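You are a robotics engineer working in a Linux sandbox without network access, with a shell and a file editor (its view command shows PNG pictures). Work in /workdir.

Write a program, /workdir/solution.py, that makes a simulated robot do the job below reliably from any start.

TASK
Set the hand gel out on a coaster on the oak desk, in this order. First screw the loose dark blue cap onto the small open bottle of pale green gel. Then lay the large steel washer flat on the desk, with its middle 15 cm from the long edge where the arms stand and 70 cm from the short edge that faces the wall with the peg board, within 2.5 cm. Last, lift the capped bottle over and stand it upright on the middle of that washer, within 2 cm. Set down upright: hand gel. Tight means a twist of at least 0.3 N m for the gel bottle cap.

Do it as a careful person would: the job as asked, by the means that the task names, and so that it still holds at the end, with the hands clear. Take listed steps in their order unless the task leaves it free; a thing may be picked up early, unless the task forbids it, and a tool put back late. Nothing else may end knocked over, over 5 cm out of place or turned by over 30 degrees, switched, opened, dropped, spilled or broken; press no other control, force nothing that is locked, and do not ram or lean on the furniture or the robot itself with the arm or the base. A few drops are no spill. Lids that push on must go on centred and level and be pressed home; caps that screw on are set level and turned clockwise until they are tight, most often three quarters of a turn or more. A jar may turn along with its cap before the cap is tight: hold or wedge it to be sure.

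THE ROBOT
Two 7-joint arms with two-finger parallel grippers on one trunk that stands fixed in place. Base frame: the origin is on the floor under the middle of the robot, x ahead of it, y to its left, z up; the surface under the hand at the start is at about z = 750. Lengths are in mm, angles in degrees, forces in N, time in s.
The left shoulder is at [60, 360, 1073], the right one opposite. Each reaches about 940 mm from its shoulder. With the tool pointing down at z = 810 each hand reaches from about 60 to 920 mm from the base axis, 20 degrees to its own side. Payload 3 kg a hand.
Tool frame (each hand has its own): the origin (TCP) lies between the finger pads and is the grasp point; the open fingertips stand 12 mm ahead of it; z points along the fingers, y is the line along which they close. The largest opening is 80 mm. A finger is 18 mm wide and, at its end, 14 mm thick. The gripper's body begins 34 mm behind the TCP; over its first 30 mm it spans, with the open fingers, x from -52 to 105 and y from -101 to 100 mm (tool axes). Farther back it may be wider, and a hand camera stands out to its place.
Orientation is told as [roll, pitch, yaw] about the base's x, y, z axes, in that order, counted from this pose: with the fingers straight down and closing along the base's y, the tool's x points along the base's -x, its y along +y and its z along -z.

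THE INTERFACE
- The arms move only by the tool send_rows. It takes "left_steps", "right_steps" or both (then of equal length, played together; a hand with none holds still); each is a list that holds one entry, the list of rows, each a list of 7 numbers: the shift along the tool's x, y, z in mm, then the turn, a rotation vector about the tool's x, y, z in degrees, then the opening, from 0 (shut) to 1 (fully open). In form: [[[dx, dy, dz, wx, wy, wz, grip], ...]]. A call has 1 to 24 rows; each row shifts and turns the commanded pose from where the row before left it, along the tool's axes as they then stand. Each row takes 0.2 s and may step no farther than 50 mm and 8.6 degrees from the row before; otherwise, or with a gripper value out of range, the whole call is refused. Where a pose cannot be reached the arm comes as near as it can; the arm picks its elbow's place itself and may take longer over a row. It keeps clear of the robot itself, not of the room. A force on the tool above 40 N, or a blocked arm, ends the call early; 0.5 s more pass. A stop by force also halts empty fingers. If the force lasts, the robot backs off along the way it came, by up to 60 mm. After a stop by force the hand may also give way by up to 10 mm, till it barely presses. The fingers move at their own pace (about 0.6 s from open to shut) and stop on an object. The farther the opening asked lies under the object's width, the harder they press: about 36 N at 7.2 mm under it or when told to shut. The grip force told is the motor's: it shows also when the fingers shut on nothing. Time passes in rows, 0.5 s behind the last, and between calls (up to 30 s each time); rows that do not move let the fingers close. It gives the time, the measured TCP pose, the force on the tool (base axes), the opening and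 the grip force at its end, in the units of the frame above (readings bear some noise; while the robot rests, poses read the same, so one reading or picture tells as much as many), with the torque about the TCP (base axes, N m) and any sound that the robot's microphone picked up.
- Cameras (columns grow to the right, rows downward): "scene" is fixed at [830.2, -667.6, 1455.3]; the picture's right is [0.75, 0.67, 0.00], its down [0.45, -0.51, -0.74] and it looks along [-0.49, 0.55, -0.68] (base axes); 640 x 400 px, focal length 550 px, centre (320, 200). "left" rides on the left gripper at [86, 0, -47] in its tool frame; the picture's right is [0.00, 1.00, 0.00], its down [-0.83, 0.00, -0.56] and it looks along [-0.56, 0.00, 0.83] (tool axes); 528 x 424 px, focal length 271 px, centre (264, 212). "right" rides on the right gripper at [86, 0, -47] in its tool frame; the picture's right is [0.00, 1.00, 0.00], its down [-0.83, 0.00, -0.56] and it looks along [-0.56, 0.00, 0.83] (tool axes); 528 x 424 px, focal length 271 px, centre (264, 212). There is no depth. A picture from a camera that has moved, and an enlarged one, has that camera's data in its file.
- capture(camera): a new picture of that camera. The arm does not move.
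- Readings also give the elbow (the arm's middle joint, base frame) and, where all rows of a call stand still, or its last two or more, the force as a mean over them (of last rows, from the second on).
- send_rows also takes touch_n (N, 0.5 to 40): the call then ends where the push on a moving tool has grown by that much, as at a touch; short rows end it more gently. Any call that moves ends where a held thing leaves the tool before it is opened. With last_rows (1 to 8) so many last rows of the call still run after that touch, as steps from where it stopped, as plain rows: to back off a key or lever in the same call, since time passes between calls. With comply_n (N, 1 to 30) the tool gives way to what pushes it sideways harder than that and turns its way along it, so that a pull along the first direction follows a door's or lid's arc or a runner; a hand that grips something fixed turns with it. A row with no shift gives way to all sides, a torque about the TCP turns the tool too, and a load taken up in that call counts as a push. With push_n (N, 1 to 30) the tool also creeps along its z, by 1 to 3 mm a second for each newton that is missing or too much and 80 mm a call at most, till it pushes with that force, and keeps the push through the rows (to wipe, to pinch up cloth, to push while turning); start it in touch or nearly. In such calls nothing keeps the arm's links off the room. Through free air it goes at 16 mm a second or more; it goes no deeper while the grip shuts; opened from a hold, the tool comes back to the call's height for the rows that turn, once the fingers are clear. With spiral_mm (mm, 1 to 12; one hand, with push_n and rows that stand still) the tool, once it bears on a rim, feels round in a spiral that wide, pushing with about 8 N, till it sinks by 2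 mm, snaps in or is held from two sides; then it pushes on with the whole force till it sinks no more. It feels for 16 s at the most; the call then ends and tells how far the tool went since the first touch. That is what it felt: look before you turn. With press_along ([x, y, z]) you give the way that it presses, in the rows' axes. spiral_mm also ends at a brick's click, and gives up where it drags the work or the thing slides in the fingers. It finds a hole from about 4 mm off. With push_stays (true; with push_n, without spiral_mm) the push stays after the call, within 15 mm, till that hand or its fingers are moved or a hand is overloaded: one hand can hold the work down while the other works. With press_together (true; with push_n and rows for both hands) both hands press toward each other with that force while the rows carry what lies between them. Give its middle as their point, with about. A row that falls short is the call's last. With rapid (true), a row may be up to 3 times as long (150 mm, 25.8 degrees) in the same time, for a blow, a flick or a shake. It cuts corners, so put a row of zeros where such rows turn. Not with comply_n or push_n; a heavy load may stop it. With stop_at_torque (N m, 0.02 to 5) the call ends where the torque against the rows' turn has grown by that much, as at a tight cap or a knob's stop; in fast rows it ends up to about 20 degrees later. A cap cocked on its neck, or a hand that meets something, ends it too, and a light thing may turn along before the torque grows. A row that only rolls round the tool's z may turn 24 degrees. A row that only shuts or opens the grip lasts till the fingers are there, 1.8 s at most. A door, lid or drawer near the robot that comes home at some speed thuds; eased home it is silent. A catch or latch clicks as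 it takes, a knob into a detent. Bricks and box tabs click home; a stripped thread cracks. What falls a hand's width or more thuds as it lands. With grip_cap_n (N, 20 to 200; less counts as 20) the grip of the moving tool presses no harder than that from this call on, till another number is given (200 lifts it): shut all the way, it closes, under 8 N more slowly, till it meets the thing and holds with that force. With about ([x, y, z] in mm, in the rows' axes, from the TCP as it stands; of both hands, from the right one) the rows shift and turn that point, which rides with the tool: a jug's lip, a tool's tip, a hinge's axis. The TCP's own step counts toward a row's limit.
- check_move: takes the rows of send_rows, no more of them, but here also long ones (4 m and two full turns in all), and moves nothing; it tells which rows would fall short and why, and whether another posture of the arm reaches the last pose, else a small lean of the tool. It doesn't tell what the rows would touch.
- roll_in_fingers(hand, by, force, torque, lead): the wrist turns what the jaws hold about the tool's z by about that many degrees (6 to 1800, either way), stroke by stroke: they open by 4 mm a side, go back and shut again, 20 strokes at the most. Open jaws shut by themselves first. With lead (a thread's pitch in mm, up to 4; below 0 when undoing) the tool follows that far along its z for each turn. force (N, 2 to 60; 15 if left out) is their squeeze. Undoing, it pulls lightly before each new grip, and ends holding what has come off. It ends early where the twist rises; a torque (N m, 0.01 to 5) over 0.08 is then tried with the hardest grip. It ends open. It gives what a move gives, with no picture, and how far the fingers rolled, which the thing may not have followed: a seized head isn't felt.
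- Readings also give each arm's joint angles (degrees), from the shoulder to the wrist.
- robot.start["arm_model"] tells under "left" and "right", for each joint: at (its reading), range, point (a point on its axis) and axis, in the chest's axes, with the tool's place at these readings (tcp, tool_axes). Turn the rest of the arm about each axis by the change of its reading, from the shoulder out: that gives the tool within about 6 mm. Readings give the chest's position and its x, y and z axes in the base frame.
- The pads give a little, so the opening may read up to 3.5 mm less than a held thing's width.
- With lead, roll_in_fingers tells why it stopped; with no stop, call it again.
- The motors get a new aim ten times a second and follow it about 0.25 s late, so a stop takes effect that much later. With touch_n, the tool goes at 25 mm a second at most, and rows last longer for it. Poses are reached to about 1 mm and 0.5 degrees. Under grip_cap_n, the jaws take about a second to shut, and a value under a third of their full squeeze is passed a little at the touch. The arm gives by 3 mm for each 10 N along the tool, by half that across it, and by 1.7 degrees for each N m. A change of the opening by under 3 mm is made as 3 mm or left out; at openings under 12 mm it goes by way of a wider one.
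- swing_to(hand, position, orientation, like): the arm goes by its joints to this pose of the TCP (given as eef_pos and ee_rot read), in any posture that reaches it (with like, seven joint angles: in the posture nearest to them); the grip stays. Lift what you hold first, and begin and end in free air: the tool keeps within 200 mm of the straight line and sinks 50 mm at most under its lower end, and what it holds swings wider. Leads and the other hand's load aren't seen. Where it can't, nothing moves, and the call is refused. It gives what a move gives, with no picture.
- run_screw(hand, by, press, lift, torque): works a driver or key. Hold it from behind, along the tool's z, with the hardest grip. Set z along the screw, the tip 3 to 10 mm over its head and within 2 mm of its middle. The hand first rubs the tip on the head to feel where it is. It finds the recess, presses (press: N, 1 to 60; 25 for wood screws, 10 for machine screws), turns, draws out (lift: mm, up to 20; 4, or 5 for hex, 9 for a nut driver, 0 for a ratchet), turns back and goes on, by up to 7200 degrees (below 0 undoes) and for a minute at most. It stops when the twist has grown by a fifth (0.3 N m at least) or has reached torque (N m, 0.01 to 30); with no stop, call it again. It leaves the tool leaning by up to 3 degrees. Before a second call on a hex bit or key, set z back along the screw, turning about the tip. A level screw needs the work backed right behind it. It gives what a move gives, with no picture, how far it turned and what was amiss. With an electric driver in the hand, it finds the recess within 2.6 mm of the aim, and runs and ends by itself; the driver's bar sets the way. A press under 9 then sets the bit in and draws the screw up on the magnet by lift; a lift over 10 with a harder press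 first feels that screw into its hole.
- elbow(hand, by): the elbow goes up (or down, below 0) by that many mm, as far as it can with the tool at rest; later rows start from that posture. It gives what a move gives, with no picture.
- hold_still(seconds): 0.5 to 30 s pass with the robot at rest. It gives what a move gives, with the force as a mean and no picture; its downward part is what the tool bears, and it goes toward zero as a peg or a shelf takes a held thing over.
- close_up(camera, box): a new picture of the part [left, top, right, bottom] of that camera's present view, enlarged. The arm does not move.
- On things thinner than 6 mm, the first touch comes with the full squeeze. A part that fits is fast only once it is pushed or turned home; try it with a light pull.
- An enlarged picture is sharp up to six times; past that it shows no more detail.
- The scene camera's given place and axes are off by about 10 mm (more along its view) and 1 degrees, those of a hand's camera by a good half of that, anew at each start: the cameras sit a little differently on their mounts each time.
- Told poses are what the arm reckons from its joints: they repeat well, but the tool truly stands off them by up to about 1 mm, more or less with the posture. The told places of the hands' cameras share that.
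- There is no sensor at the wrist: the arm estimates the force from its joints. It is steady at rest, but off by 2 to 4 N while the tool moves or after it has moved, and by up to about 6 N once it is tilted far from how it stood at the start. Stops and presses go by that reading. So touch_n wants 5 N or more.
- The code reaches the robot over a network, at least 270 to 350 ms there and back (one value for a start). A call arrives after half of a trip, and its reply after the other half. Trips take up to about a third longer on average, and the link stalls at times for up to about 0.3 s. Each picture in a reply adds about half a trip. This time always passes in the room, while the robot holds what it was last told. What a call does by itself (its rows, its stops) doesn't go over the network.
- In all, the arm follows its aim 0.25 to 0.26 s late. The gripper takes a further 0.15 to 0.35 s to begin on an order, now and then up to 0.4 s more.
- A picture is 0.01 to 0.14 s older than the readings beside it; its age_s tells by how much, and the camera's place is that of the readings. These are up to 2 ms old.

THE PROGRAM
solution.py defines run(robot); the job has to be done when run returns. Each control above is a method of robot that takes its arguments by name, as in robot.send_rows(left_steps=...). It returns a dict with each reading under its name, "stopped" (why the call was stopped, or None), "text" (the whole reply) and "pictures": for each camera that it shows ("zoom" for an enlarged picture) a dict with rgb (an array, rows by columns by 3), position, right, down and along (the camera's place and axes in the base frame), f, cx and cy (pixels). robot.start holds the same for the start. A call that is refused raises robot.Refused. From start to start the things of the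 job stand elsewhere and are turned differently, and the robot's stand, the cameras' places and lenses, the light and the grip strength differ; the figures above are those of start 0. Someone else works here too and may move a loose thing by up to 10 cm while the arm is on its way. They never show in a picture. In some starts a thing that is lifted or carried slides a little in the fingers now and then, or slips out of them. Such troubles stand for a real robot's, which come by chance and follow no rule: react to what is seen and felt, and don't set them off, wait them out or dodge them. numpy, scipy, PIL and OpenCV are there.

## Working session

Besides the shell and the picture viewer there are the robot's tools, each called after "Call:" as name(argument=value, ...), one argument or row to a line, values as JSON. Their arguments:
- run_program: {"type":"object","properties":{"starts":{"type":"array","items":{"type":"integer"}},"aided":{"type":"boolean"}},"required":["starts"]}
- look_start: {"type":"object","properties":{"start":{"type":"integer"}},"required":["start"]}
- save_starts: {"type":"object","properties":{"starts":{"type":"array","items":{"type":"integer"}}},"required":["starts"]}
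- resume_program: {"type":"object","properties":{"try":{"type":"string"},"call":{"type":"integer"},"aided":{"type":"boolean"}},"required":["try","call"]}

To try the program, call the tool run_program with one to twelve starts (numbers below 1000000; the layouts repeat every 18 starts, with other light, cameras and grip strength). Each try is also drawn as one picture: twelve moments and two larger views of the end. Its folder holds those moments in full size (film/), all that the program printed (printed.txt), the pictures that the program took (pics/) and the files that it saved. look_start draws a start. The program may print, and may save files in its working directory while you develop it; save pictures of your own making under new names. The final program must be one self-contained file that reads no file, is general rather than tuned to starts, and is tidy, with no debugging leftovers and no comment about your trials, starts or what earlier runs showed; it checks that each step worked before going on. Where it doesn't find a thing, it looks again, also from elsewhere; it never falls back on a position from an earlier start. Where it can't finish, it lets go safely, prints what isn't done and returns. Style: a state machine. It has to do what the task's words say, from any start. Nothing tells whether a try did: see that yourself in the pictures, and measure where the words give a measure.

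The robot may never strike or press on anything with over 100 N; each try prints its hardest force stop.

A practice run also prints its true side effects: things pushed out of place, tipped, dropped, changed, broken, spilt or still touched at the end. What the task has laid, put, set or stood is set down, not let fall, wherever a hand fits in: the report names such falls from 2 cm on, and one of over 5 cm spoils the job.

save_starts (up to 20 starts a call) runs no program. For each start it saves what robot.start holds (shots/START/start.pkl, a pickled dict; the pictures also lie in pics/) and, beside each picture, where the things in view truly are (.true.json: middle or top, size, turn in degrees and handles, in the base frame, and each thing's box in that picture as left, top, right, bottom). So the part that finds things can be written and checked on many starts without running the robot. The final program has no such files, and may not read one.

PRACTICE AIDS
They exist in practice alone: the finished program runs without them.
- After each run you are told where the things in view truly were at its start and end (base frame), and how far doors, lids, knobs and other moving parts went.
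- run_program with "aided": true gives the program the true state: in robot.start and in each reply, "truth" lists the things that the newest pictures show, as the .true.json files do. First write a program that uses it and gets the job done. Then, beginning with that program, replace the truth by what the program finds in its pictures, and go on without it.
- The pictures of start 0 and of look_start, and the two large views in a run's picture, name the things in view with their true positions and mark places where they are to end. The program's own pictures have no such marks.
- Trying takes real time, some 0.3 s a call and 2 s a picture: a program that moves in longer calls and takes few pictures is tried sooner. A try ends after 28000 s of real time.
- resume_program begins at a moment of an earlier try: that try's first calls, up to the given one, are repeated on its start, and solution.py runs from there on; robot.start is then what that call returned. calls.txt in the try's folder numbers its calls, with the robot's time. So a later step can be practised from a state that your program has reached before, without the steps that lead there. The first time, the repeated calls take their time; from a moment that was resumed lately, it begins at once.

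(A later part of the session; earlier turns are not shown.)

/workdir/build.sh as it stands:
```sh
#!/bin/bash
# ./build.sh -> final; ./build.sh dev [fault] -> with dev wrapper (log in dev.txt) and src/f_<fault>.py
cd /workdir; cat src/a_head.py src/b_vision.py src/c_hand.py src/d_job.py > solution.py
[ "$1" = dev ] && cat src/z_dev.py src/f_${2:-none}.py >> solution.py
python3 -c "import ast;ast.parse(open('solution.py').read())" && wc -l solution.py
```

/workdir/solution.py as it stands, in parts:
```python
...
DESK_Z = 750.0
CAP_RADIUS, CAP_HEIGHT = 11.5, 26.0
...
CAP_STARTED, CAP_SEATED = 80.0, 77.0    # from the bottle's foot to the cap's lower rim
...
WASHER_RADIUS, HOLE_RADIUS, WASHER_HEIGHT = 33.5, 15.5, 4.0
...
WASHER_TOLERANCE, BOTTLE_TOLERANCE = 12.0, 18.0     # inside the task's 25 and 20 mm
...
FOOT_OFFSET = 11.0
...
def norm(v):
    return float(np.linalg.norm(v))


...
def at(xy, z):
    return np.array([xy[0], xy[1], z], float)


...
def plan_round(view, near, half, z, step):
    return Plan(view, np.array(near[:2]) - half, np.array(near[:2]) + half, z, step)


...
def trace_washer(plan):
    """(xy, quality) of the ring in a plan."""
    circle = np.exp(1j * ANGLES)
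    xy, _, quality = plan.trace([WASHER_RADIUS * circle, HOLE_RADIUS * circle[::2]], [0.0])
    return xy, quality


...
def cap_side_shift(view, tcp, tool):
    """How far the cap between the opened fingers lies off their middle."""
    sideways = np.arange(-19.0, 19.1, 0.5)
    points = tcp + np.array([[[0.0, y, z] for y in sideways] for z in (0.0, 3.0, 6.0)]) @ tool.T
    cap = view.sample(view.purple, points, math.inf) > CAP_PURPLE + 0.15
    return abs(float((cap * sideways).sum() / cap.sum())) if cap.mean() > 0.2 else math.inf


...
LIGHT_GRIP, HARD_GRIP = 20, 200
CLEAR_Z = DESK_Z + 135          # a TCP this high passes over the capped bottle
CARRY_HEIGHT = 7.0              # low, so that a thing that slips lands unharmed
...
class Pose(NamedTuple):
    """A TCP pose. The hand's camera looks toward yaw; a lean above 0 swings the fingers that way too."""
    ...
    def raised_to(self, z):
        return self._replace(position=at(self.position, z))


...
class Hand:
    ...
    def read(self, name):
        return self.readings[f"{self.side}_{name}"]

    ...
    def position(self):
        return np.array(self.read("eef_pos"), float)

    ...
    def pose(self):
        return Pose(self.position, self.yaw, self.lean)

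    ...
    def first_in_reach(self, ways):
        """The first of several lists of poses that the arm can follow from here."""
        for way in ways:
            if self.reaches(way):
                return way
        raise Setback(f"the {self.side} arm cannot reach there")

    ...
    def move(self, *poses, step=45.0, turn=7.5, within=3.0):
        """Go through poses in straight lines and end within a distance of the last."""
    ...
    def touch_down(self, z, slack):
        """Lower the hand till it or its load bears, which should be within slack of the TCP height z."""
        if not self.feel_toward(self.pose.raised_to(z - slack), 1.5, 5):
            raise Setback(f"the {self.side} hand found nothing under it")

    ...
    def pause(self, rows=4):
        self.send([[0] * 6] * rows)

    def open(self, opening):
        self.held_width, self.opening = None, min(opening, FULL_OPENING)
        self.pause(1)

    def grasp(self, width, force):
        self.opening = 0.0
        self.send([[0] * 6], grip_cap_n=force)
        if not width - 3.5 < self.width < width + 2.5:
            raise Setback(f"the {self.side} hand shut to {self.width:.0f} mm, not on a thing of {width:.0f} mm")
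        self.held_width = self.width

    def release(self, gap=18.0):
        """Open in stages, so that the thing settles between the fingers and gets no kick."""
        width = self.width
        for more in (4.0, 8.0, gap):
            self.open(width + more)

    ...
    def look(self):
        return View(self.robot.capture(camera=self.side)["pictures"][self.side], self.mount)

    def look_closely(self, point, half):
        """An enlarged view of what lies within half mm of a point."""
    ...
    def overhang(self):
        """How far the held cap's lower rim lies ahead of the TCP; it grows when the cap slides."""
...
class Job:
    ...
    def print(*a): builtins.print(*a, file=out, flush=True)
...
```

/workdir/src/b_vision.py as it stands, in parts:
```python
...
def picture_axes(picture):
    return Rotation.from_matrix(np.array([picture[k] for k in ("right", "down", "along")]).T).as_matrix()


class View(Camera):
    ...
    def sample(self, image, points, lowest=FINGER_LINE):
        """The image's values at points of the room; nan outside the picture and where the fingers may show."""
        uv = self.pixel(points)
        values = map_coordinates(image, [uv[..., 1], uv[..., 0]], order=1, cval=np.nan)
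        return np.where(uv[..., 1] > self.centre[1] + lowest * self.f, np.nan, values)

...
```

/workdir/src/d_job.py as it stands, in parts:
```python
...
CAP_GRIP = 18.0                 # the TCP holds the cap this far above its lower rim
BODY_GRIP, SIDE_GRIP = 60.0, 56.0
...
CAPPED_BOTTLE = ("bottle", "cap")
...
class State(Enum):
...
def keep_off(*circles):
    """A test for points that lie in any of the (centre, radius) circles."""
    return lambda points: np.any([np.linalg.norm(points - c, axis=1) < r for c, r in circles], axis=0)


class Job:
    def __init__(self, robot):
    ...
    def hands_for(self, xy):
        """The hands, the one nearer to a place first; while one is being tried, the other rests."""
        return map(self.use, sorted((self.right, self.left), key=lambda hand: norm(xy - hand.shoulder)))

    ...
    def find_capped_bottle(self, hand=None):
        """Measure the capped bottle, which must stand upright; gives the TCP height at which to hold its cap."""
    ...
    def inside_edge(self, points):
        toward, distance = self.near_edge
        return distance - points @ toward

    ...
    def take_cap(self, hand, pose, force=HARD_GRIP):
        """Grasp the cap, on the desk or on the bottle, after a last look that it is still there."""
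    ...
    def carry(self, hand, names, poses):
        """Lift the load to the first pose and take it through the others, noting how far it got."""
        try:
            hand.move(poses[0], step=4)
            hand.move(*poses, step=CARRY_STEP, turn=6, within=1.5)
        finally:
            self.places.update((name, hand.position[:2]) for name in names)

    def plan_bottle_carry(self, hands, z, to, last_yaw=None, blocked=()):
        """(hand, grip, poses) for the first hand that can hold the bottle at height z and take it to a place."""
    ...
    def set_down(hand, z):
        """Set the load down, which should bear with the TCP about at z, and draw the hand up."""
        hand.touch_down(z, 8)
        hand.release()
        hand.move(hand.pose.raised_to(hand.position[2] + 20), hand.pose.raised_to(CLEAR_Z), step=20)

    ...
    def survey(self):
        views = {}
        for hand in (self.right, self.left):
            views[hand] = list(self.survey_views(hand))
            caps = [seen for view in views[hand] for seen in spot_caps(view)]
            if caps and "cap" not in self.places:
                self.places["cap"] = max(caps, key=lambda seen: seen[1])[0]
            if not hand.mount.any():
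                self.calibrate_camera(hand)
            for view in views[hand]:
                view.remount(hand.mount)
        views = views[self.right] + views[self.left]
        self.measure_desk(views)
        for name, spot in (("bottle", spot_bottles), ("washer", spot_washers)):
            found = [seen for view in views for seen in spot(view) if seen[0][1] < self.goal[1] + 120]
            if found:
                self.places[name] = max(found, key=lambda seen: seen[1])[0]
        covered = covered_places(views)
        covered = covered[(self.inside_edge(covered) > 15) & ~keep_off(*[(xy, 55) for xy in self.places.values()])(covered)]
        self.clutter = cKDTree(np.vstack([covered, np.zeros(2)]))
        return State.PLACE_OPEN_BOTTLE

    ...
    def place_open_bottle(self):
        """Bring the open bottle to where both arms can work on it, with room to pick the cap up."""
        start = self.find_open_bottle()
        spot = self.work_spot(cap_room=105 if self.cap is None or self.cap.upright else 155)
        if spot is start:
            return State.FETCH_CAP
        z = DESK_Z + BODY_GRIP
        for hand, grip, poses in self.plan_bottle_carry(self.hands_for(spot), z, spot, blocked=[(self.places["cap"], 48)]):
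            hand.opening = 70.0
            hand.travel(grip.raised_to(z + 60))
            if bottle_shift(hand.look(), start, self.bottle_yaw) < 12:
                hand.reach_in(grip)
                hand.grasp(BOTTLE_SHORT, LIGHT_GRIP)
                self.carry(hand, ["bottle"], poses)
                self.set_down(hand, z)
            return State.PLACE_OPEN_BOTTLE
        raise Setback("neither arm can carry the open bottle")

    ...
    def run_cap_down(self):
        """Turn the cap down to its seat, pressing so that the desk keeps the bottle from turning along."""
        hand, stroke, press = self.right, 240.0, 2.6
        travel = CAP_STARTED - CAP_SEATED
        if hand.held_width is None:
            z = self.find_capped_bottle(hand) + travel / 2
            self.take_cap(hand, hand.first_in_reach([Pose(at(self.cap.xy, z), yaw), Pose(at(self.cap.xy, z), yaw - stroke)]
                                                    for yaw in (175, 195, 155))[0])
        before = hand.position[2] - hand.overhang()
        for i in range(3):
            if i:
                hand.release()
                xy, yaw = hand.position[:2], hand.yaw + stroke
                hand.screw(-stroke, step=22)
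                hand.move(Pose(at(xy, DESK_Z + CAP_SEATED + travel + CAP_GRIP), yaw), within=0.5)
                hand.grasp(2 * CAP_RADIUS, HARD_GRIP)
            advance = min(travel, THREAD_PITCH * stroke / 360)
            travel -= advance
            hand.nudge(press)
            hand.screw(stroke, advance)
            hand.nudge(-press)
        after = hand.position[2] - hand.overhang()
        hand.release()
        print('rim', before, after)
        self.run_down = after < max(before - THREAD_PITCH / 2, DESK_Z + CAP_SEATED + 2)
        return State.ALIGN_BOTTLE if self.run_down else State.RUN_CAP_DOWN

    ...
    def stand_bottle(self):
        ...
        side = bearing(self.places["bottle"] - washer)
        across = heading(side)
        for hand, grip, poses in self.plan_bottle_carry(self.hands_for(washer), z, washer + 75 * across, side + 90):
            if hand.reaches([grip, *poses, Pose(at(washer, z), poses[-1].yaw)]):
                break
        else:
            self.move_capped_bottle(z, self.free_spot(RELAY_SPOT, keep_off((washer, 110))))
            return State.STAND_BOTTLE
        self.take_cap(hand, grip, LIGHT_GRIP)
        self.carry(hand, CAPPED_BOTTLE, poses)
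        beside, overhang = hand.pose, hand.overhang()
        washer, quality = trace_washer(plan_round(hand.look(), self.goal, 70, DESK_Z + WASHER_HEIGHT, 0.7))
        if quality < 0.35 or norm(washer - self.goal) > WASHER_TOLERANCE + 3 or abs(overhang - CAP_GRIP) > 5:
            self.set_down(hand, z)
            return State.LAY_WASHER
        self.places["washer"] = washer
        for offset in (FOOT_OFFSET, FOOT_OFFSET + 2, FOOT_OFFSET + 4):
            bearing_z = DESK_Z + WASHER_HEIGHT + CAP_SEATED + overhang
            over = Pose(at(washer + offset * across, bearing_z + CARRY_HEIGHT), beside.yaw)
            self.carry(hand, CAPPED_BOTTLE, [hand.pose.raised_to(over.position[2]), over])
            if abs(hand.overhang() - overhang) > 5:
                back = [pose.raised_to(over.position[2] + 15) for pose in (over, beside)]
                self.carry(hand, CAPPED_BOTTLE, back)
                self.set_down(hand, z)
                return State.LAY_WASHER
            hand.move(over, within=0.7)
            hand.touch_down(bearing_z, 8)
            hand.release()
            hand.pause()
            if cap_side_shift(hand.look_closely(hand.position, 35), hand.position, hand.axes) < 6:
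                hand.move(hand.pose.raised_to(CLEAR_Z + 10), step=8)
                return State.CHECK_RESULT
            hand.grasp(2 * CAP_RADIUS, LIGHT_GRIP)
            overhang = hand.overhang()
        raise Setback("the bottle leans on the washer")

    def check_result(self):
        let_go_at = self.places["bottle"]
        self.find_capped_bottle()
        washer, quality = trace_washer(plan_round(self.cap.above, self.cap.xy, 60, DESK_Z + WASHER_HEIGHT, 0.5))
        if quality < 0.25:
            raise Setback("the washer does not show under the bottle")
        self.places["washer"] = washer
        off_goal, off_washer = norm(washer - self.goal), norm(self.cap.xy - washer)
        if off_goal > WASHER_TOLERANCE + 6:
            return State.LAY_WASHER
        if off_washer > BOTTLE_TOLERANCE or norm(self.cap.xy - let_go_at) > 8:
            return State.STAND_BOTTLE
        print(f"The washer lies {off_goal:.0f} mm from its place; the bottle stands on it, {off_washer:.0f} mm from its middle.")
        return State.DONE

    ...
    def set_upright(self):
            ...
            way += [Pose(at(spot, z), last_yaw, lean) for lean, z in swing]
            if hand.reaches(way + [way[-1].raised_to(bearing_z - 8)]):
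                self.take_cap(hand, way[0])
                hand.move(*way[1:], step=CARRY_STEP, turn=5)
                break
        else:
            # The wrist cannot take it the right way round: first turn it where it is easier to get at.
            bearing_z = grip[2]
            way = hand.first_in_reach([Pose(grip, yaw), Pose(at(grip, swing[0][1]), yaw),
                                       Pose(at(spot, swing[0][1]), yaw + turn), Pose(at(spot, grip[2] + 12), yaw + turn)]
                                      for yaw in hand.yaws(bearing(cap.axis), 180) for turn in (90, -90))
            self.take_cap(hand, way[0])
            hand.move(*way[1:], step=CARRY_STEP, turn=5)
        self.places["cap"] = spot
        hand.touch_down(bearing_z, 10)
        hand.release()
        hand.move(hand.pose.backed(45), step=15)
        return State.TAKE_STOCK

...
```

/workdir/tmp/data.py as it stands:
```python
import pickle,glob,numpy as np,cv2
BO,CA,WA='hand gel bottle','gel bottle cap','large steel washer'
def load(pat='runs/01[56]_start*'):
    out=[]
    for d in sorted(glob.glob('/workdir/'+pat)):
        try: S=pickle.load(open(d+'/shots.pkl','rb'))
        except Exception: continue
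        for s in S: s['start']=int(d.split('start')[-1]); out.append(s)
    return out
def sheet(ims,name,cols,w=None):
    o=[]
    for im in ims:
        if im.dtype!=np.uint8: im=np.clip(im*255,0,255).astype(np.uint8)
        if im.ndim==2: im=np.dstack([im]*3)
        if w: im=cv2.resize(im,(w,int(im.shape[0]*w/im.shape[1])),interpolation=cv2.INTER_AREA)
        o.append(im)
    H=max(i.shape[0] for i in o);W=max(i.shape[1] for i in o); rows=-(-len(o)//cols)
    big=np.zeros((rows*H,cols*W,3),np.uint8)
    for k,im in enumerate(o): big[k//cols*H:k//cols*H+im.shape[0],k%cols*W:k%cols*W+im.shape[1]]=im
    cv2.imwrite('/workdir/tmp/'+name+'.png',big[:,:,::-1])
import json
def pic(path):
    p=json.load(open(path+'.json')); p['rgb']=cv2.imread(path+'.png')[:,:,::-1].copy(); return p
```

```bash
cd /workdir && cat src/b_vision.py; cat src/z_dev.py; cat tmp/brief.sh tmp/log.sh tmp/s.py
```

```text
# ---------------------------------------------------------------- pictures

ANGLES = np.linspace(0, 2 * np.pi, 48, endpoint=False)
CIRCLE = np.c_[np.cos(ANGLES), np.sin(ANGLES)]
FINGER_LINE = 0.24              # slope under a hand camera's axis from which the fingers may show
CAP_PURPLE = 0.6
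WORK_AREA = ((240.0, -620.0), (980.0, 460.0))


class Camera:
    """A pinhole camera. Its told pose is corrected by mount: a shift and a turn in its own axes."""

    def __init__(self, position, axes, f, centre, mount):
        self.told_position, self.told_axes = np.array(position, float), axes
        self.f, self.centre = f, np.array(centre) - 0.5
        self.remount(mount)

    def remount(self, mount):
        self.position = self.told_position + self.told_axes @ mount[:3]
        self.axes = self.told_axes @ Rotation.from_rotvec(mount[3:], degrees=True).as_matrix()

    def pixel(self, points):
        d = (np.asarray(points, float) - self.position) @ self.axes
        return self.centre + self.f * d[..., :2] / np.maximum(d[..., 2:], 1.0)

    def point(self, pixel, z):
        """Where the ray through a pixel meets the height z."""
        ray = self.axes @ np.append((np.asarray(pixel) - self.centre) / self.f, 1.0)
        return self.position + ray * (z - self.position[2]) / min(ray[2], -1e-3)

    def scale(self, point):
        """Pixels per mm at a point."""
        return self.f / max((point - self.position) @ self.axes[:, 2], 1.0)


def picture_axes(picture):
    return Rotation.from_matrix(np.array([picture[k] for k in ("right", "down", "along")]).T).as_matrix()


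class View(Camera):
    """A hand camera's picture, with its colours told relative to the oak of the desk.

    blue: 0 on oak, about 0.45 on grey. green: 0 on oak and on grey, about 0.3 on the gel.
    purple: about 0.4 on the floor and on grey, 1 or more on the cap. light: log brightness.
    """

    def __init__(self, picture, mount):
        super().__init__(picture["position"], picture_axes(picture), picture["f"], (picture["cx"], picture["cy"]), mount)
        log = np.log(cv2.GaussianBlur(picture["rgb"].astype(np.float32), (0, 0), 1.0) + 4)
        red, blue, light = log[..., 0] - log[..., 1], log[..., 2] - log[..., 1], log[..., 1]
        wood = (red > 0.1) & (red < 0.5) & (blue < -0.22) & (blue > -0.75)
        if not wood.any():
            wood[:] = True
        self.blue = blue - np.median(blue[wood])
        self.green = np.median(red[wood]) - red - 0.6 * self.blue
        self.purple = self.blue - 1.5 * np.minimum(self.green, 0.15)
        self.light = light - np.median(light[wood])

    def sample(self, image, points, lowest=FINGER_LINE):
        """The image's values at points of the room; nan outside the picture and where the fingers may show."""
        uv = self.pixel(points)
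        values = map_coordinates(image, [uv[..., 1], uv[..., 0]], order=1, cval=np.nan)
        return np.where(uv[..., 1] > self.centre[1] + lowest * self.f, np.nan, values)

    def outline(self, mask, near, size):
        """Extent in every direction of the patch of that size (mm) that lies nearest to a point."""
        scale = self.scale(near)
        brush = cv2.getStructuringElement(cv2.MORPH_ELLIPSE, (2 * round(0.6 * scale) + 1,) * 2)
        mask = cv2.morphologyEx(mask.astype(np.uint8), cv2.MORPH_OPEN, brush)
        mask = cv2.morphologyEx(mask, cv2.MORPH_CLOSE, brush, iterations=5)     # bridges streaks of light
        patches = [c[:, 0].astype(float) for c in cv2.findContours(mask, cv2.RETR_EXTERNAL, cv2.CHAIN_APPROX_NONE)[0]
                   if 0.4 * size < math.sqrt(cv2.contourArea(c)) / scale < 1.6 * size]
        if not patches:
            return None
        patch = min(patches, key=lambda c: norm(c.mean(0) - self.pixel(near)))
        return (patch @ CIRCLE.T).max(0) + 0.5

    def misfit(self, outline, points):
        """How far (mm) the outline of a convex body's points lies outside a seen outline."""
        return ((self.pixel(points) @ CIRCLE.T).max(0) - outline) / self.scale(points.mean(0))


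def disc(centre, radius, axis=UP):
    a = np.cross(axis, [0.36, 0.48, 0.8] if abs(axis[2]) < 0.7 else [1.0, 0.0, 0.0])
    a /= norm(a)
    return centre + radius * CIRCLE @ np.array([a, np.cross(axis, a)])


def cylinder(centre, radius, height, axis=UP):
    return np.vstack([disc(centre + side * height / 2 * axis, radius, axis) for side in (-1, 1)])


def cap_outline(view, near):
    return view.outline(((view.purple > CAP_PURPLE) & (view.green < -0.05)) | (view.blue > 0.95), near, 24.0)


def cap_shows(view, centre):
    """Whether the cap fills the picture round that point."""
    ring = disc(centre, 5.0, (centre - view.position) / norm(centre - view.position))
    return np.mean(view.sample(view.purple, ring, math.inf) > CAP_PURPLE) > 0.6


def cap_misfit(view, centre, axis):
    """How far, on the mean, the cap's outline lies from that of a cap in this pose; inf if none shows."""
    outline = cap_outline(view, centre)
    if outline is None:
        return math.inf
    return float(np.abs(view.misfit(outline, cylinder(centre, CAP_RADIUS, CAP_HEIGHT, axis))).mean())


def calibrate(sightings, guess):
    """The camera's mount error and the cap's place, from outlines of the standing cap."""
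    def misfit(p):
        shape = cylinder(at(p[6:8], DESK_Z + CAP_HEIGHT / 2), CAP_RADIUS + p[8], CAP_HEIGHT + 2 * p[8])
        for view, _ in sightings:
            view.remount(p[:6])
        prior = np.r_[p[:3] / 20, p[3:6] / 1.5, p[8] * 10]
        return np.concatenate([view.misfit(outline, shape) for view, outline in sightings] + [prior])

    result = least_squares(misfit, np.r_[np.zeros(6), guess[:2], 0.0], loss="soft_l1", f_scale=0.5, max_nfev=80)
    errors = np.abs(result.fun[:-7]).reshape(len(sightings), -1).mean(1)
    return result.x[:6], result.x[6:8], errors


class Plan:
    """A view laid flat on the plane at height z, indexed by x and y; nan where nothing is seen."""

    def __init__(self, view, low, high, z, step):
        self.low, self.step = np.array(low, float), step
        x, y = np.meshgrid(*(np.arange(a, b, step) for a, b in zip(low, high)), indexing="ij")
        self.xy = np.dstack([x, y])
        points = np.dstack([x, y, np.full(x.shape, z)])
        self.blue, self.green, self.light = (view.sample(image, points) for image in (view.blue, view.green, view.light))
        self.seen = np.isfinite(self.blue)

    def mean(self, image, inner, outer):
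        """Mean over a ring round each cell."""
        n = math.ceil(outer / self.step)
        r = np.hypot(*np.mgrid[-n:n + 1, -n:n + 1]) * self.step
        ring = ((r >= inner) & (r <= outer)).astype(float)
        total, count = (cv2.filter2D(a, -1, ring, borderType=cv2.BORDER_CONSTANT)
                        for a in (np.nan_to_num(image).astype(float), self.seen.astype(float)))
        return np.where(count > 0.7 * ring.sum(), total / np.maximum(count, 1), np.nan)

    def peaks(self, score, least, apart=40.0):
        """The places where a score is highest, best first."""
        score, found = np.nan_to_num(score, nan=-np.inf), []
        while len(found) < 4 and score.max() > least:
            cell = np.unravel_index(score.argmax(), score.shape)
            found.append((self.xy[cell], float(score[cell])))
            score[np.linalg.norm(self.xy - self.xy[cell], axis=2) < apart] = -np.inf
        return found

    def edges(self):
        """Edge directions as complex numbers of twice their angle, near length 1 where they are clear."""
        slopes = [weight * (dx + 1j * dy) for image, weight in ((self.blue, 2), (self.green, 2), (self.light, 1))
                  for dx, dy in [np.gradient(image)]]
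        energy = sum(np.abs(s) ** 2 for s in slopes)
        grain = np.nanmedian(energy) if np.isfinite(energy).any() else 1.0
        return np.nan_to_num(sum(s ** 2 for s in slopes)) / (np.nan_to_num(energy) + 12 * grain + 1e-4)

    def trace(self, curves, yaws):
        """Where closed curves (complex points) best follow the edges: (xy, yaw, quality from 0 to 1)."""
        field = self.edges()
        points = np.concatenate(curves)
        normals = np.concatenate([1j * (np.roll(c, -1) - np.roll(c, 1)) for c in curves])
        normals /= np.abs(normals)
        blurred = gaussian_filter(field, 1.0)
        n = math.ceil(np.abs(points).max() / self.step)
        padded, (rows, columns) = np.pad(blurred, n), field.shape
        best = (-1.0, (0, 0), 0.0)
        for yaw in yaws:
            turn, score = np.exp(1j * math.radians(yaw)), np.zeros(field.shape)
            for point, normal in zip(points * turn / self.step, normals * turn):
                i, j = n + round(point.real), n + round(point.imag)
                score += (padded[i:i + rows, j:j + columns] * np.conj(normal ** 2)).real
            best = max(best, (score.max(), np.unravel_index(score.argmax(), score.shape), yaw))

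        def misfit(p):
            turn = np.exp(1j * math.radians(3 * p[2]))
            cells = complex(p[0], p[1]) + points * turn / self.step
            along = map_coordinates(blurred, [cells.real, cells.imag], order=1)
            return -float((along * np.conj((normals * turn) ** 2)).real.mean())

        guess = np.r_[best[1], best[2] / 3]
        result = minimize(misfit, guess, method="Nelder-Mead",
                          options={"initial_simplex": guess + np.vstack([np.zeros(3), np.eye(3)]), "xatol": 0.05})
        return self.low + result.x[:2] * self.step, 3 * result.x[2], -result.fun


def plan_round(view, near, half, z, step):
    return Plan(view, np.array(near[:2]) - half, np.array(near[:2]) + half, z, step)


def spot_caps(view):
    """Small dark blue things that stand alone."""
    plan = Plan(view, *WORK_AREA, DESK_Z + CAP_HEIGHT * 0.6, 2.0)
    score = plan.mean(plan.blue, 0, 9) - 1.5 * plan.mean(np.abs(plan.blue), 28, 42)
    return plan.peaks(np.where(plan.mean(plan.light, 0, 9) < -0.1, score, 0), 0.33)


def spot_bottles(view):
    """Small pale green things that stand alone."""
    plan = Plan(view, *WORK_AREA, DESK_Z + GEL_HEIGHT * 0.8, 2.0)
    tint = np.clip(plan.green, 0, 0.25) + 0.3 * np.clip(plan.blue, 0, 0.4)
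    score = plan.mean(tint, 0, 13) - 2.2 * plan.mean(tint, 40, 54)
    return plan.peaks(np.where(plan.mean(plan.green, 0, 13) > 0.04, score, 0), 0.05)


def trace_washer(plan):
    """(xy, quality) of the ring in a plan."""
    circle = np.exp(1j * ANGLES)
    xy, _, quality = plan.trace([WASHER_RADIUS * circle, HOLE_RADIUS * circle[::2]], [0.0])
    return xy, quality


def spot_washers(view):
    xy, quality = trace_washer(Plan(view, *WORK_AREA, DESK_Z + WASHER_HEIGHT, 1.5))
    return [(xy, quality)] if quality > 0.4 else []


def oval(long, short):
    return np.sign(CIRCLE) * np.abs(CIRCLE) ** 0.85 @ [long / 2, 1j * short / 2]


def trace_bottle(view, near, foot=DESK_Z):
    """(xy, yaw of the long axis, quality) of the bottle's outline, seen from straight above."""
    plan = plan_round(view, near, 45.0, foot + SHOULDER_HEIGHT, 0.4)
    return plan.trace([oval(BOTTLE_LONG + 1.4, BOTTLE_SHORT + 1.4)], np.arange(0, 180, 10))


def bottle_shift(view, xy, yaw):
    """How far the open bottle seems to stand from a place, seen at a slant; inf if it is not about."""
    plan = plan_round(view, xy, 60.0, DESK_Z + GEL_HEIGHT, 1.0)
    ring = oval(BOTTLE_LONG, BOTTLE_SHORT) * np.exp(1j * math.radians(yaw))
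    ring = xy + np.c_[ring.real, ring.imag]
    body = np.array([[view.point(view.pixel(at(p, DESK_Z + z)), DESK_Z + GEL_HEIGHT)[:2] for p in ring]
                     for z in (6.0, GEL_HEIGHT)]).reshape(-1, 2)
    shape = np.zeros(plan.blue.shape, np.float32)
    cv2.fillConvexPoly(shape, cv2.convexHull(np.round((body - plan.low)[:, ::-1]).astype(np.int32)), 1.0)
    rim = cv2.dilate(shape, np.ones((17, 17))) - shape
    tint = np.nan_to_num(np.clip((plan.green + 0.5 * plan.blue) / 0.15, 0, 1)).astype(np.float32)
    score = cv2.filter2D(tint, -1, shape / shape.sum() - rim / rim.sum(), borderType=cv2.BORDER_CONSTANT)
    cell = np.unravel_index(score.argmax(), score.shape)
    return norm(plan.xy[cell] - xy) if score.max() > 0.3 else math.inf


def cap_overhang(view, tcp, tool):
    """How far the lower rim of the held cap lies ahead of the TCP; None if no cap shows."""
    depths = np.arange(4.0, 36.0, 0.25)
    across = np.radians(np.arange(-30, 31, 5))
    rim = CAP_RADIUS * np.c_[np.cos(across), np.sin(across), np.zeros(len(across))]
    points = tcp + (rim + depths[:, None, None] * UP) @ tool.T
    blue = np.median(np.nan_to_num(view.sample(view.blue, points, lowest=math.inf)), axis=1)
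    fall = np.convolve(np.minimum(blue, 1.0), np.repeat([-1, 1], 8) / 8, "valid")
    return float(depths[fall.argmax() + 8]) if fall.max() > 0.2 else None


def cap_side_shift(view, tcp, tool):
    """How far the cap between the opened fingers lies off their middle."""
    sideways = np.arange(-19.0, 19.1, 0.5)
    points = tcp + np.array([[[0.0, y, z] for y in sideways] for z in (0.0, 3.0, 6.0)]) @ tool.T
    cap = view.sample(view.purple, points, math.inf) > CAP_PURPLE + 0.15
    return abs(float((cap * sideways).sum() / cap.sum())) if cap.mean() > 0.2 else math.inf


def fit_cap(sightings, guess):
    """(centre, axis, mean misfit) of the cap from its outlines in several views; the axis has no sign."""
    def axis(start, p):
        return Rotation.from_rotvec(p[3:6], degrees=True).apply(start)

    def misfit(p, start):
        shape = cylinder(p[:3], CAP_RADIUS, CAP_HEIGHT, axis(start, p))
        return np.concatenate([view.misfit(outline, shape) for view, outline in sightings] + [p[3:6] / 100])

    fits = []
    for start in [UP] + [at(heading(yaw), 0.0) for yaw in range(0, 180, 30)]:
        result = least_squares(misfit, np.r_[guess, 0, 0, 0], args=(start,), loss="soft_l1", f_scale=0.3,
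                               x_scale=[1, 1, 1, 5, 5, 5], max_nfev=30)
        fits.append((result.x[:3], axis(start, result.x), float(np.abs(result.fun).mean())))
    return min(fits, key=lambda f: f[2])


def shows_mouth(view, centre, axis):
    """Whether the end of the cap that faces the camera is its open one, which is dark inside."""
    axis = axis * np.sign(axis @ (view.position - centre))
    end, blue_light = centre + CAP_HEIGHT / 2 * axis, view.light + view.blue
    inner, rim = (np.nanmedian([view.sample(blue_light, disc(end, r, axis), math.inf) for r in radii])
                  for radii in ((2.0, 4.0, 6.0), (9.7, 10.2, 10.7)))
    return inner < rim - 0.38


def edge_points(view, outward):
    """Points where the oak gives way to the floor, going in that direction."""
    along, across = np.arange(-240, 240, 4.0), np.arange(-230, 300, 1.0)
    xy = view.position[:2] + across[:, None] * heading(outward) + along[:, None, None] * heading(outward + 90)
    tint = view.sample(view.purple, np.dstack([xy, np.full(xy.shape[:2], DESK_Z)]))
    oak = np.nanpercentile(tint, 10)
    points = []
    for profile, line in zip(*(a.reshape(-1, 6, *a.shape[1:]).mean(1) for a in (tint, xy))):
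        sharp, broad = (np.convolve(profile, np.repeat([1, -1], n) / n, "valid")[20 - n:][:len(profile) - 39]
                        for n in (4, 20))
        inside = np.convolve(profile, np.repeat([0, 1], 20) / 20, "valid")
        step = np.nan_to_num(np.where(inside < oak + 0.28, np.minimum(sharp, broad), 0))
        if step.max() > 0.13:
            points.append(line[step.argmax() + 20] - 0.5 * heading(outward))
    return points


def straight_edge(points, outwards):
    """(outward normal, distance from the origin, number of points on it) of the line through most points."""
    points = np.reshape(points, (-1, 2))
    best = (0.0, heading(outwards[0]), 0.0, 0)
    for normal in map(heading, outwards):
        d = points @ normal
        support = np.exp(-((d[:, None] - d) / 3.0) ** 2).sum(1)
        if len(d) and support.max() > best[0]:
            on_line = np.abs(d - d[support.argmax()]) < 4.0
            best = (support.max(), normal, float(d[on_line].mean()), int(on_line.sum()))
    return best[1:]


def covered_places(views):
    """Points of the work area where no view shows bare oak."""
    plans = [Plan(view, *WORK_AREA, DESK_Z, 5.0) for view in views]
    seen = np.any([plan.seen for plan in plans], axis=0)
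    bare = np.any([(np.abs(plan.blue) < 0.22) & (np.abs(plan.green) < 0.13) for plan in plans], axis=0)
    return plans[0].xy[seen & ~bare]


# ---- dev wrapper
def run(robot):
    import os, builtins
    global print
    out = open('dev.txt', 'w')
    def print(*a): builtins.print(*a, file=out, flush=True)
    T = {}; n = [0]; tw = []
    class P:
        Refused = robot.Refused; start = robot.start
        def __getattr__(s, k):
            def f(**a):
                o = getattr(robot, k)(**a); n[0] += 1
                for x in o.get('truth') or []: T[x['name']] = x
                if o.get('stopped') and 'as much as was asked' not in o['stopped']: print('   stop', n[0], o['stopped'][:110])
                for l in o['text'].split('\n'):
                    if any(w in l for w in ('heard', 'thud', 'crack', 'sound')): print('   heard', n[0], l[:100])
                if k == 'send_rows' and o['left_grasp_force'] > 5 and o['right_grasp_force'] > 5 and not np.any(np.array(a.get('right_steps', [[[1] * 7]]))[0, :, :6]):
                    tw.append((round(o['left_moment'][2], 2), round(o['right_moment'][2], 2), o['right_grasp_force']))
                return o
            return f
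    for x in robot.start.get('truth') or []: T[x['name']] = x
    job = Job(P())
    def tr():
        return ' '.join(f"{k[0]}{np.round(T[k]['centre']).astype(int).tolist()}y{T[k]['yaw']:.0f}t{T[k]['tilt']}" for k in ('hand gel bottle', 'gel bottle cap', 'large steel washer') if k in T)
    for st in State:
        nm = st.name.lower()
        if hasattr(job, nm):
            def w(f=getattr(job, nm), nm=nm):
                try: return f()
                finally:
                    print(f"{nm} call {n[0]} t{job.left.readings['time_s']:.0f}", {k[0]: np.round(v, 1).tolist() for k, v in job.places.items()}, f"y{job.bottle_yaw:.0f}", '|', tr())
                    if tw: print('tw L', [round(tw[0][0] - t[0], 2) for t in tw], 'grip', tw[0][2]); print('tw R', [round(t[1] - tw[0][1], 2) for t in tw]); tw.clear()
            setattr(job, nm, w)
    inject(job, T)
    job.run()
    print('mounts', job.right.mount.round(1), job.left.mount.round(1), 'goal', None if job.goal is None else job.goal.round(1), 'true', np.array(T['oak desk top']['top'][:2]) + [15, 50] if T else None)
#!/bin/bash
cd /workdir; date; for d in runs/$1_*; do echo == $d; grep -v '^ *$' $d/dev.txt | grep -v ' call [0-9]* t' | cut -c1-170;  grep ' call [0-9]* t' $d/dev.txt | awk '{printf "%s:%s ", $1,$3}'; echo; done
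#!/bin/bash
cd /workdir; date; for d in runs/$1_*; do echo == $d; grep -v '^ *$' $d/dev.txt | sed -E "s/'//g; s/\.[0-9]([],])/\1/g; s/, /,/g" | cut -c1-${2:-170}; done
import sys; sys.path.insert(0,'/workdir/tmp')
from data import *
d=glob.glob('/workdir/runs/'+sys.argv[1]+'*')[0]
ims=[]
for n in sys.argv[2:]:
    f=glob.glob(f'{d}/pics/{int(n):03d}_*.png')[0]
    im=pic(f[:-4])['rgb']; cv2.putText(im,n,(4,22),0,0.8,(255,255,0),2); ims.append(im)
sheet(ims,'s',min(4,len(ims)),w=380 if len(ims)>2 else None)
```

```bash
cd /workdir && grep -v '^ *$' runs/028_start24/dev.txt | sed -E "s/'//g; s/\.[0-9]([],])/\1/g; s/, /,/g" | cut -c1-230; sed -n 290,302p src/d_job.py
```

```text
survey call 81 t95 {c: [499,-99],b: [458,-232],w: [706,46]} y0 | h[456,-223,794]y131t0 g[500,-100,760]y-90t0 l[707,46,752]y-25t0
inject bottle [-38. -32.]
place_open_bottle call 89 t109 {c: [499,-99],b: [416,-255],w: [706,46]} y131 | h[456,-223,794]y131t0 g[500,-100,760]y-90t0 l[707,46,752]y-25t0
place_open_bottle call 112 t143 {c: [499,-99],b: [600,-165],w: [706,46]} y131 | h[601,-166,794]y112t0 g[500,-100,760]y-90t0 l[707,46,752]y-25t0
inject bottle [-71. -52.]
place_open_bottle call 119 t149 {c: [499,-99],b: [528,-217],w: [706,46]} y113 | h[601,-166,794]y112t0 g[500,-100,760]y-90t0 l[707,46,752]y-25t0
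place_open_bottle call 126 t155 {c: [499,-99],b: [599,-166],w: [706,46]} y112 | h[601,-166,794]y112t0 g[500,-100,760]y-90t0 l[707,46,752]y-25t0
inject cap [ 6. 18.]
fetch_cap call 136 t164 {c: [505,-83],b: [599,-166],w: [706,46]} y112 | h[601,-166,794]y112t0 g[500,-100,760]y-90t0 l[707,46,752]y-25t0
Setback in FETCH_CAP: the cap is no longer where it was.
take_stock call 152 t185 {c: [499,-100],b: [599,-166],w: [706,46]} y112 | h[601,-166,794]y112t0 g[500,-100,760]y-90t0 l[707,46,752]y-25t0
place_open_bottle call 156 t189 {c: [499,-100],b: [600,-166],w: [706,46]} y113 | h[601,-166,794]y112t0 g[500,-100,760]y-90t0 l[707,46,752]y-25t0
fetch_cap call 171 t206 {c: [499,-100],b: [600,-166],w: [706,46]} y113 | h[601,-166,794]y112t0 g[500,-101,760]y-90t0 l[707,46,752]y-25t0
start_cap call 183 t224 {c: [600,-166],b: [600,-166],w: [706,46]} y113 | h[602,-166,795]y112t0 g[602,-166,840]y91t1 l[707,46,752]y-25t0
rim 831.4 828.15
run_cap_down call 216 t279 {c: [600,-166],b: [600,-166],w: [706,46]} y113 | h[602,-168,794]y175t0 g[602,-168,836]y91t0 l[707,46,752]y-25t0
inject cap [-55. -25.]
align_bottle call 223 t284 {c: [546,-194],b: [546,-194],w: [706,46]} y84 | h[602,-168,794]y175t0 g[602,-168,836]y91t0 l[707,46,752]y-25t0
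Setback in ALIGN_BOTTLE: the bottle does not show under its cap.
take_stock call 240 t301 {c: [601,-168],b: [601,-168],w: [706,46]} y84 | h[602,-168,794]y175t0 g[602,-168,836]y91t0 l[707,46,752]y-25t0
align_bottle call 259 t325 {c: [601,-168],b: [601,-168],w: [706,46]} y-4 | h[603,-168,794]y89t0 g[603,-168,836]y5t0 l[707,46,752]y-25t0
inject cap [ -5. -53.]
align_bottle call 266 t330 {c: [597,-222],b: [597,-222],w: [706,46]} y0 | h[603,-168,794]y89t0 g[603,-168,836]y5t0 l[707,46,752]y-25t0
Setback in ALIGN_BOTTLE: the bottle does not show under its cap.
take_stock call 280 t344 {c: [602,-168],b: [602,-168],w: [706,46]} y0 | h[603,-168,794]y89t0 g[603,-168,836]y5t0 l[707,46,752]y-25t0
align_bottle call 287 t351 {c: [602,-168],b: [602,-168],w: [706,46]} y90 | h[603,-168,794]y89t0 g[603,-168,836]y5t0 l[707,46,752]y-25t0
The cap is tight: it took a twist of 0.61 N m.
tighten_cap call 325 t419 {c: [602,-168],b: [602,-168],w: [706,46]} y90 | h[602,-168,794]y89t0 g[602,-168,836]y-16t0 l[707,46,752]y-25t0
tw L [0,-0.04,0.15,0.24,0.47,0.44,0,0.64] grip 41.0
tw R [0,0,-0.07,0.19,0.09,0,0.21,0]
inject washer [33. 13.]
lay_washer call 333 t430 {c: [602,-168],b: [602,-168],w: [739,58]} y90 | h[602,-168,794]y89t0 g[602,-168,836]y-16t0 l[707,46,752]y-25t0
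   stop 349 stopped in row 16 (left hand): the held thing left the tool; the commanded pose is now the measured one
lay_washer call 349 t455 {c: [602,-168],b: [602,-168],w: [582,163]} y90 | h[602,-168,794]y89t0 g[602,-168,836]y-16t0 l[598,150,752]y-25t0
Setback in LAY_WASHER: what the left hand held has slipped.
inject cap [  3. -69.]
take_stock call 362 t474 {c: [605,-238],b: [605,-238],w: [582,163]} y90 | h[602,-168,794]y89t0 g[602,-168,836]y-16t0 l[598,150,752]y-25t0
lay_washer call 385 t514 {c: [605,-238],b: [605,-238],w: [488,250]} y90 | h[602,-168,794]y89t0 g[602,-168,836]y-16t0 l[490,250,752]y-25t0
lay_washer call 388 t516 {c: [605,-238],b: [605,-238],w: [488,250]} y90 | h[602,-168,794]y89t0 g[602,-168,836]y-16t0 l[490,250,752]y-25t0
stand_bottle call 428 t574 {c: [508,178],b: [508,178],w: [488,250]} y91 | h[511,171,794]y15t0 g[511,171,836]y-90t0 l[490,250,752]y-25t0
lay_washer call 431 t576 {c: [508,178],b: [508,178],w: [489,250]} y91 | h[511,171,794]y15t0 g[511,171,836]y-90t0 l[490,250,752]y-25t0
stand_bottle call 455 t603 {c: [508,177],b: [508,177],w: [489,250]} y14 | h[509,176,794]y19t0 g[509,176,836]y-86t0 l[490,250,752]y-25t0
lay_washer call 458 t604 {c: [508,177],b: [508,177],w: [490,250]} y14 | h[509,176,794]y19t0 g[509,176,836]y-86t0 l[490,250,752]y-25t0
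   stop 483 stopped in row 4 (left hand): the held thing left the tool; the commanded pose is now the measured one
stand_bottle call 483 t632 {c: [500,210],b: [500,210],w: [490,250]} y19 | h[507,177,763]y6t91 g[512,136,762]y-175t91 l[482,279,752]y-27t0
Setback in STAND_BOTTLE: what the left hand held has slipped.
take_stock call 502 t656 {c: [509,133],b: [509,133],w: [490,250]} y19 | h[505,177,762]y6t90 g[509,136,762]y-175t90 l[482,279,752]y-27t0
set_upright call 520 t687 {c: [540,0],b: [509,133],w: [490,250]} y19 | h[496,-6,762]y97t90 g[537,-1,762]y-85t90 l[482,279,752]y-27t0
take_stock call 538 t708 {c: [540,-1],b: [540,-1],w: [490,250]} y19 | h[496,-6,762]y97t90 g[537,-1,762]y-85t90 l[482,279,752]y-27t0
set_upright call 556 t746 {c: [540,-300],b: [540,-1],w: [490,250]} y19 | h[537,-299,794]y-90t0 g[537,-299,836]y165t0 l[482,279,752]y-27t0
take_stock call 563 t752 {c: [537,-300],b: [537,-300],w: [490,250]} y19 | h[537,-299,794]y-90t0 g[537,-299,836]y165t0 l[482,279,752]y-27t0
lay_washer call 585 t788 {c: [537,-300],b: [537,-300],w: [489,250]} y19 | h[537,-299,794]y-90t0 g[537,-299,836]y165t0 l[490,250,752]y-27t0
lay_washer call 588 t789 {c: [537,-300],b: [537,-300],w: [489,249]} y19 | h[537,-299,794]y-90t0 g[537,-299,836]y165t0 l[490,250,752]y-27t0
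stand_bottle call 614 t832 {c: [504,94],b: [504,94],w: [489,249]} y88 | h[504,94,800]y-174t1 g[505,95,841]y81t1 l[490,250,752]y-27t0
Setback in STAND_BOTTLE: the right arm fell short.
take_stock call 629 t856 {c: [503,93],b: [503,93],w: [489,249]} y88 | h[504,94,794]y-174t0 g[504,94,836]y81t0 l[490,250,752]y-27t0
lay_washer call 633 t863 {c: [503,93],b: [503,93],w: [489,249]} y88 | h[504,94,794]y-174t0 g[504,94,836]y81t0 l[490,250,752]y-27t0
stand_bottle call 669 t916 {c: [490,239],b: [490,239],w: [489,249]} y6 | h[491,240,799]y-175t0 g[491,240,840]y81t0 l[490,250,752]y-27t0
The washer lies 1 mm from its place; the bottle stands on it,10 mm from its middle.
check_result call 676 t920 {c: [490,239],b: [490,239],w: [489,249]} y8 | h[491,240,799]y-175t0 g[491,240,840]y81t0 l[490,250,752]y-27t0
The job is done.
mounts [ 1.7  1.2 -9.   0.3  0.4  0] [-0.8  2.2 -2.8 -0.6  0.5 -0] goal [489.  250] true [490. 250.]

    # ------------------------------------------------------------ grasping and carrying

    def take_cap(self, hand, pose, force=HARD_GRIP):
        """Grasp the cap, on the desk or on the bottle, after a last look that it is still there."""
        hand.opening = 52.0
        hand.travel(pose.raised_to(pose.position[2] + 55))
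        if cap_misfit(hand.look_closely(self.cap.centre, 45), self.cap.centre, self.cap.axis) > 3.0:
            raise Setback("the cap is no longer where it was")
        hand.reach_in(pose)
        hand.grasp(2 * CAP_RADIUS, force)

    def carry(self, hand, names, poses):
```

```bash
cd /workdir && cp src/d_job.py tmp/d_job_028.py && python3 - <<'E'
p='src/d_job.py'; s=open(p).read()
old=s[s.index("        self.take_cap(hand, grip, LIGHT_GRIP)\n        self.carry(hand, CAPPED_BOTTLE, poses)\n        beside"):s.index("    def check_result")]
new='''        self.take_cap(hand, grip, LIGHT_GRIP)
        self.carry(hand, CAPPED_BOTTLE, poses)
        beside = hand.pose
        washer, quality = trace_washer(plan_round(hand.look(), self.goal, 70, DESK_Z + WASHER_HEIGHT, 0.7))
        if quality > 0.35 and norm(washer - self.goal) < WASHER_TOLERANCE + 3 and abs(hand.overhang() - CAP_GRIP) < 5:
            self.places["washer"] = washer
            for offset in (FOOT_OFFSET, FOOT_OFFSET + 2, FOOT_OFFSET + 4):
                if self.try_standing(hand, washer + offset * across):
                    return State.CHECK_RESULT
            height = hand.position[2] + CARRY_HEIGHT
            self.carry(hand, CAPPED_BOTTLE, [pose.raised_to(height) for pose in (hand.pose, beside)])
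        self.set_down(hand, z)
        return State.LAY_WASHER

    def try_standing(self, hand, xy):
        """Set the held bottle on the washer and let go, the fingers round it; if it leans, take hold again."""
        seated = DESK_Z + WASHER_HEIGHT + CAP_SEATED
        bearing_z = seated + hand.overhang()
        over = Pose(at(xy, bearing_z + CARRY_HEIGHT), hand.yaw)
        self.carry(hand, CAPPED_BOTTLE, [hand.pose.raised_to(over.position[2]), over])
        hand.move(over, within=0.7)
        hand.touch_down(bearing_z, 8)
        hand.release()
        hand.pause()
        if cap_side_shift(hand.look_closely(hand.position, 35), hand.position, hand.axes) < 6:
            hand.move(hand.pose.raised_to(CLEAR_Z + 10), step=8)
            return True
        hand.move(hand.pose.raised_to(seated + CAP_GRIP), step=4)
        hand.grasp(2 * CAP_RADIUS, LIGHT_GRIP)
        return False

'''
s=s.replace(old,new)
s=s.replace("        print('rim', before, after)\n","")
open(p,'w').write(s)
E
./build.sh; awk 'length>120{print FILENAME": "FNR": "length}' src/[a-d]_*.py; python3 -m pyflakes solution.py 2>&1 | head; python3 -m pycodestyle --max-line-length=120 solution.py 2>&1 | head
```

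```text
1385 solution.py
src/b_vision.py: 50: 121
src/b_vision.py: 135: 121
src/d_job.py: 356: 124
src/d_job.py: 384: 123
src/d_job.py: 444: 123
src/d_job.py: 615: 129
src/d_job.py: 688: 121
python3.13: No module named pyflakes
python3.13: No module named pycodestyle
```

```bash
cd /workdir && python3 - <<'E'
def rep(p,a,b):
    s=open(p).read(); assert s.count(a)==1,(a,s.count(a)); open(p,'w').write(s.replace(a,b))
v='src/b_vision.py'; d='src/d_job.py'
rep(v,'''        super().__init__(picture["position"], picture_axes(picture), picture["f"], (picture["cx"], picture["cy"]), mount)
''','''        centre = picture["cx"], picture["cy"]
        super().__init__(picture["position"], picture_axes(picture), picture["f"], centre, mount)
''')
rep(v,'''        self.blue, self.green, self.light = (view.sample(image, points) for image in (view.blue, view.green, view.light))
''','''        self.blue, self.green, self.light = (view.sample(tint, points) for tint in (view.blue, view.green, view.light))
''')
rep(d,'''        covered = covered[(self.inside_edge(covered) > 15) & ~keep_off(*[(xy, 55) for xy in self.places.values()])(covered)]
        self.clutter = cKDTree(np.vstack([covered, np.zeros(2)]))
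''','''        by_job_things = keep_off(*[(xy, 55) for xy in self.places.values()])(covered)
        self.clutter = cKDTree(np.vstack([covered[(self.inside_edge(covered) > 15) & ~by_job_things], np.zeros(2)]))
''')
rep(d,'''        z = DESK_Z + BODY_GRIP
        for hand, grip, poses in self.plan_bottle_carry(self.hands_for(spot), z, spot, blocked=[(self.places["cap"], 48)]):
''','''        z, blocked = DESK_Z + BODY_GRIP, [(self.places["cap"], 48)]
        for hand, grip, poses in self.plan_bottle_carry(self.hands_for(spot), z, spot, blocked=blocked):
''')
rep(d,'''            z = self.find_capped_bottle(hand) + travel / 2
            self.take_cap(hand, hand.first_in_reach([Pose(at(self.cap.xy, z), yaw), Pose(at(self.cap.xy, z), yaw - stroke)]
                                                    for yaw in (175, 195, 155))[0])
''','''            z = self.find_capped_bottle(hand) + travel / 2
            grip = at(self.cap.xy, z)
            ways = ([Pose(grip, yaw), Pose(grip, yaw - stroke)] for yaw in (175, 195, 155))
            self.take_cap(hand, hand.first_in_reach(ways)[0])
''')
rep(d,'''        print(f"The washer lies {off_goal:.0f} mm from its place; the bottle stands on it, {off_washer:.0f} mm from its middle.")
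''','''        print(f"The washer lies {off_goal:.0f} mm from its place; "
              f"the bottle stands on it, {off_washer:.0f} mm from its middle.")
''')
rep(d,'''            way = hand.first_in_reach([Pose(grip, yaw), Pose(at(grip, swing[0][1]), yaw),
                                       Pose(at(spot, swing[0][1]), yaw + turn), Pose(at(spot, grip[2] + 12), yaw + turn)]
''','''            lifted = swing[0][1]
            way = hand.first_in_reach([Pose(grip, yaw), Pose(at(grip, lifted), yaw), Pose(at(spot, lifted), yaw + turn),
                                       Pose(at(spot, grip[2] + 12), yaw + turn)]
''')
E
./build.sh; awk 'length>120{print FILENAME": "FNR": "length}' src/[a-d]_*.py
python3 - <<'E'
import ast,re
s=open('/workdir/solution.py').read()
t=ast.parse(s)
names=set()
for n in ast.walk(t):
    if isinstance(n,(ast.FunctionDef,ast.ClassDef)): names.add(n.name)
    if isinstance(n,ast.Name) and isinstance(n.ctx,ast.Store): names.add(n.id)
    if isinstance(n,ast.Attribute) and isinstance(n.ctx,ast.Store): names.add(n.attr)
    if isinstance(n,ast.alias): names.add((n.asname or n.name))
print([n for n in names if len(re.findall(r'\b'+re.escape(n)+r'\b',s))<2])
E
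```

```text
1389 solution.py
['check_result', 'lay_washer', 'place_open_bottle', 'start_cap', 'fetch_cap', 'clear_bottle_away', 'take_stock', 'tighten_cap', 'stand_bottle', 'survey', 'run_cap_down', 'set_upright', 'align_bottle', 'lift_cap_off']
```

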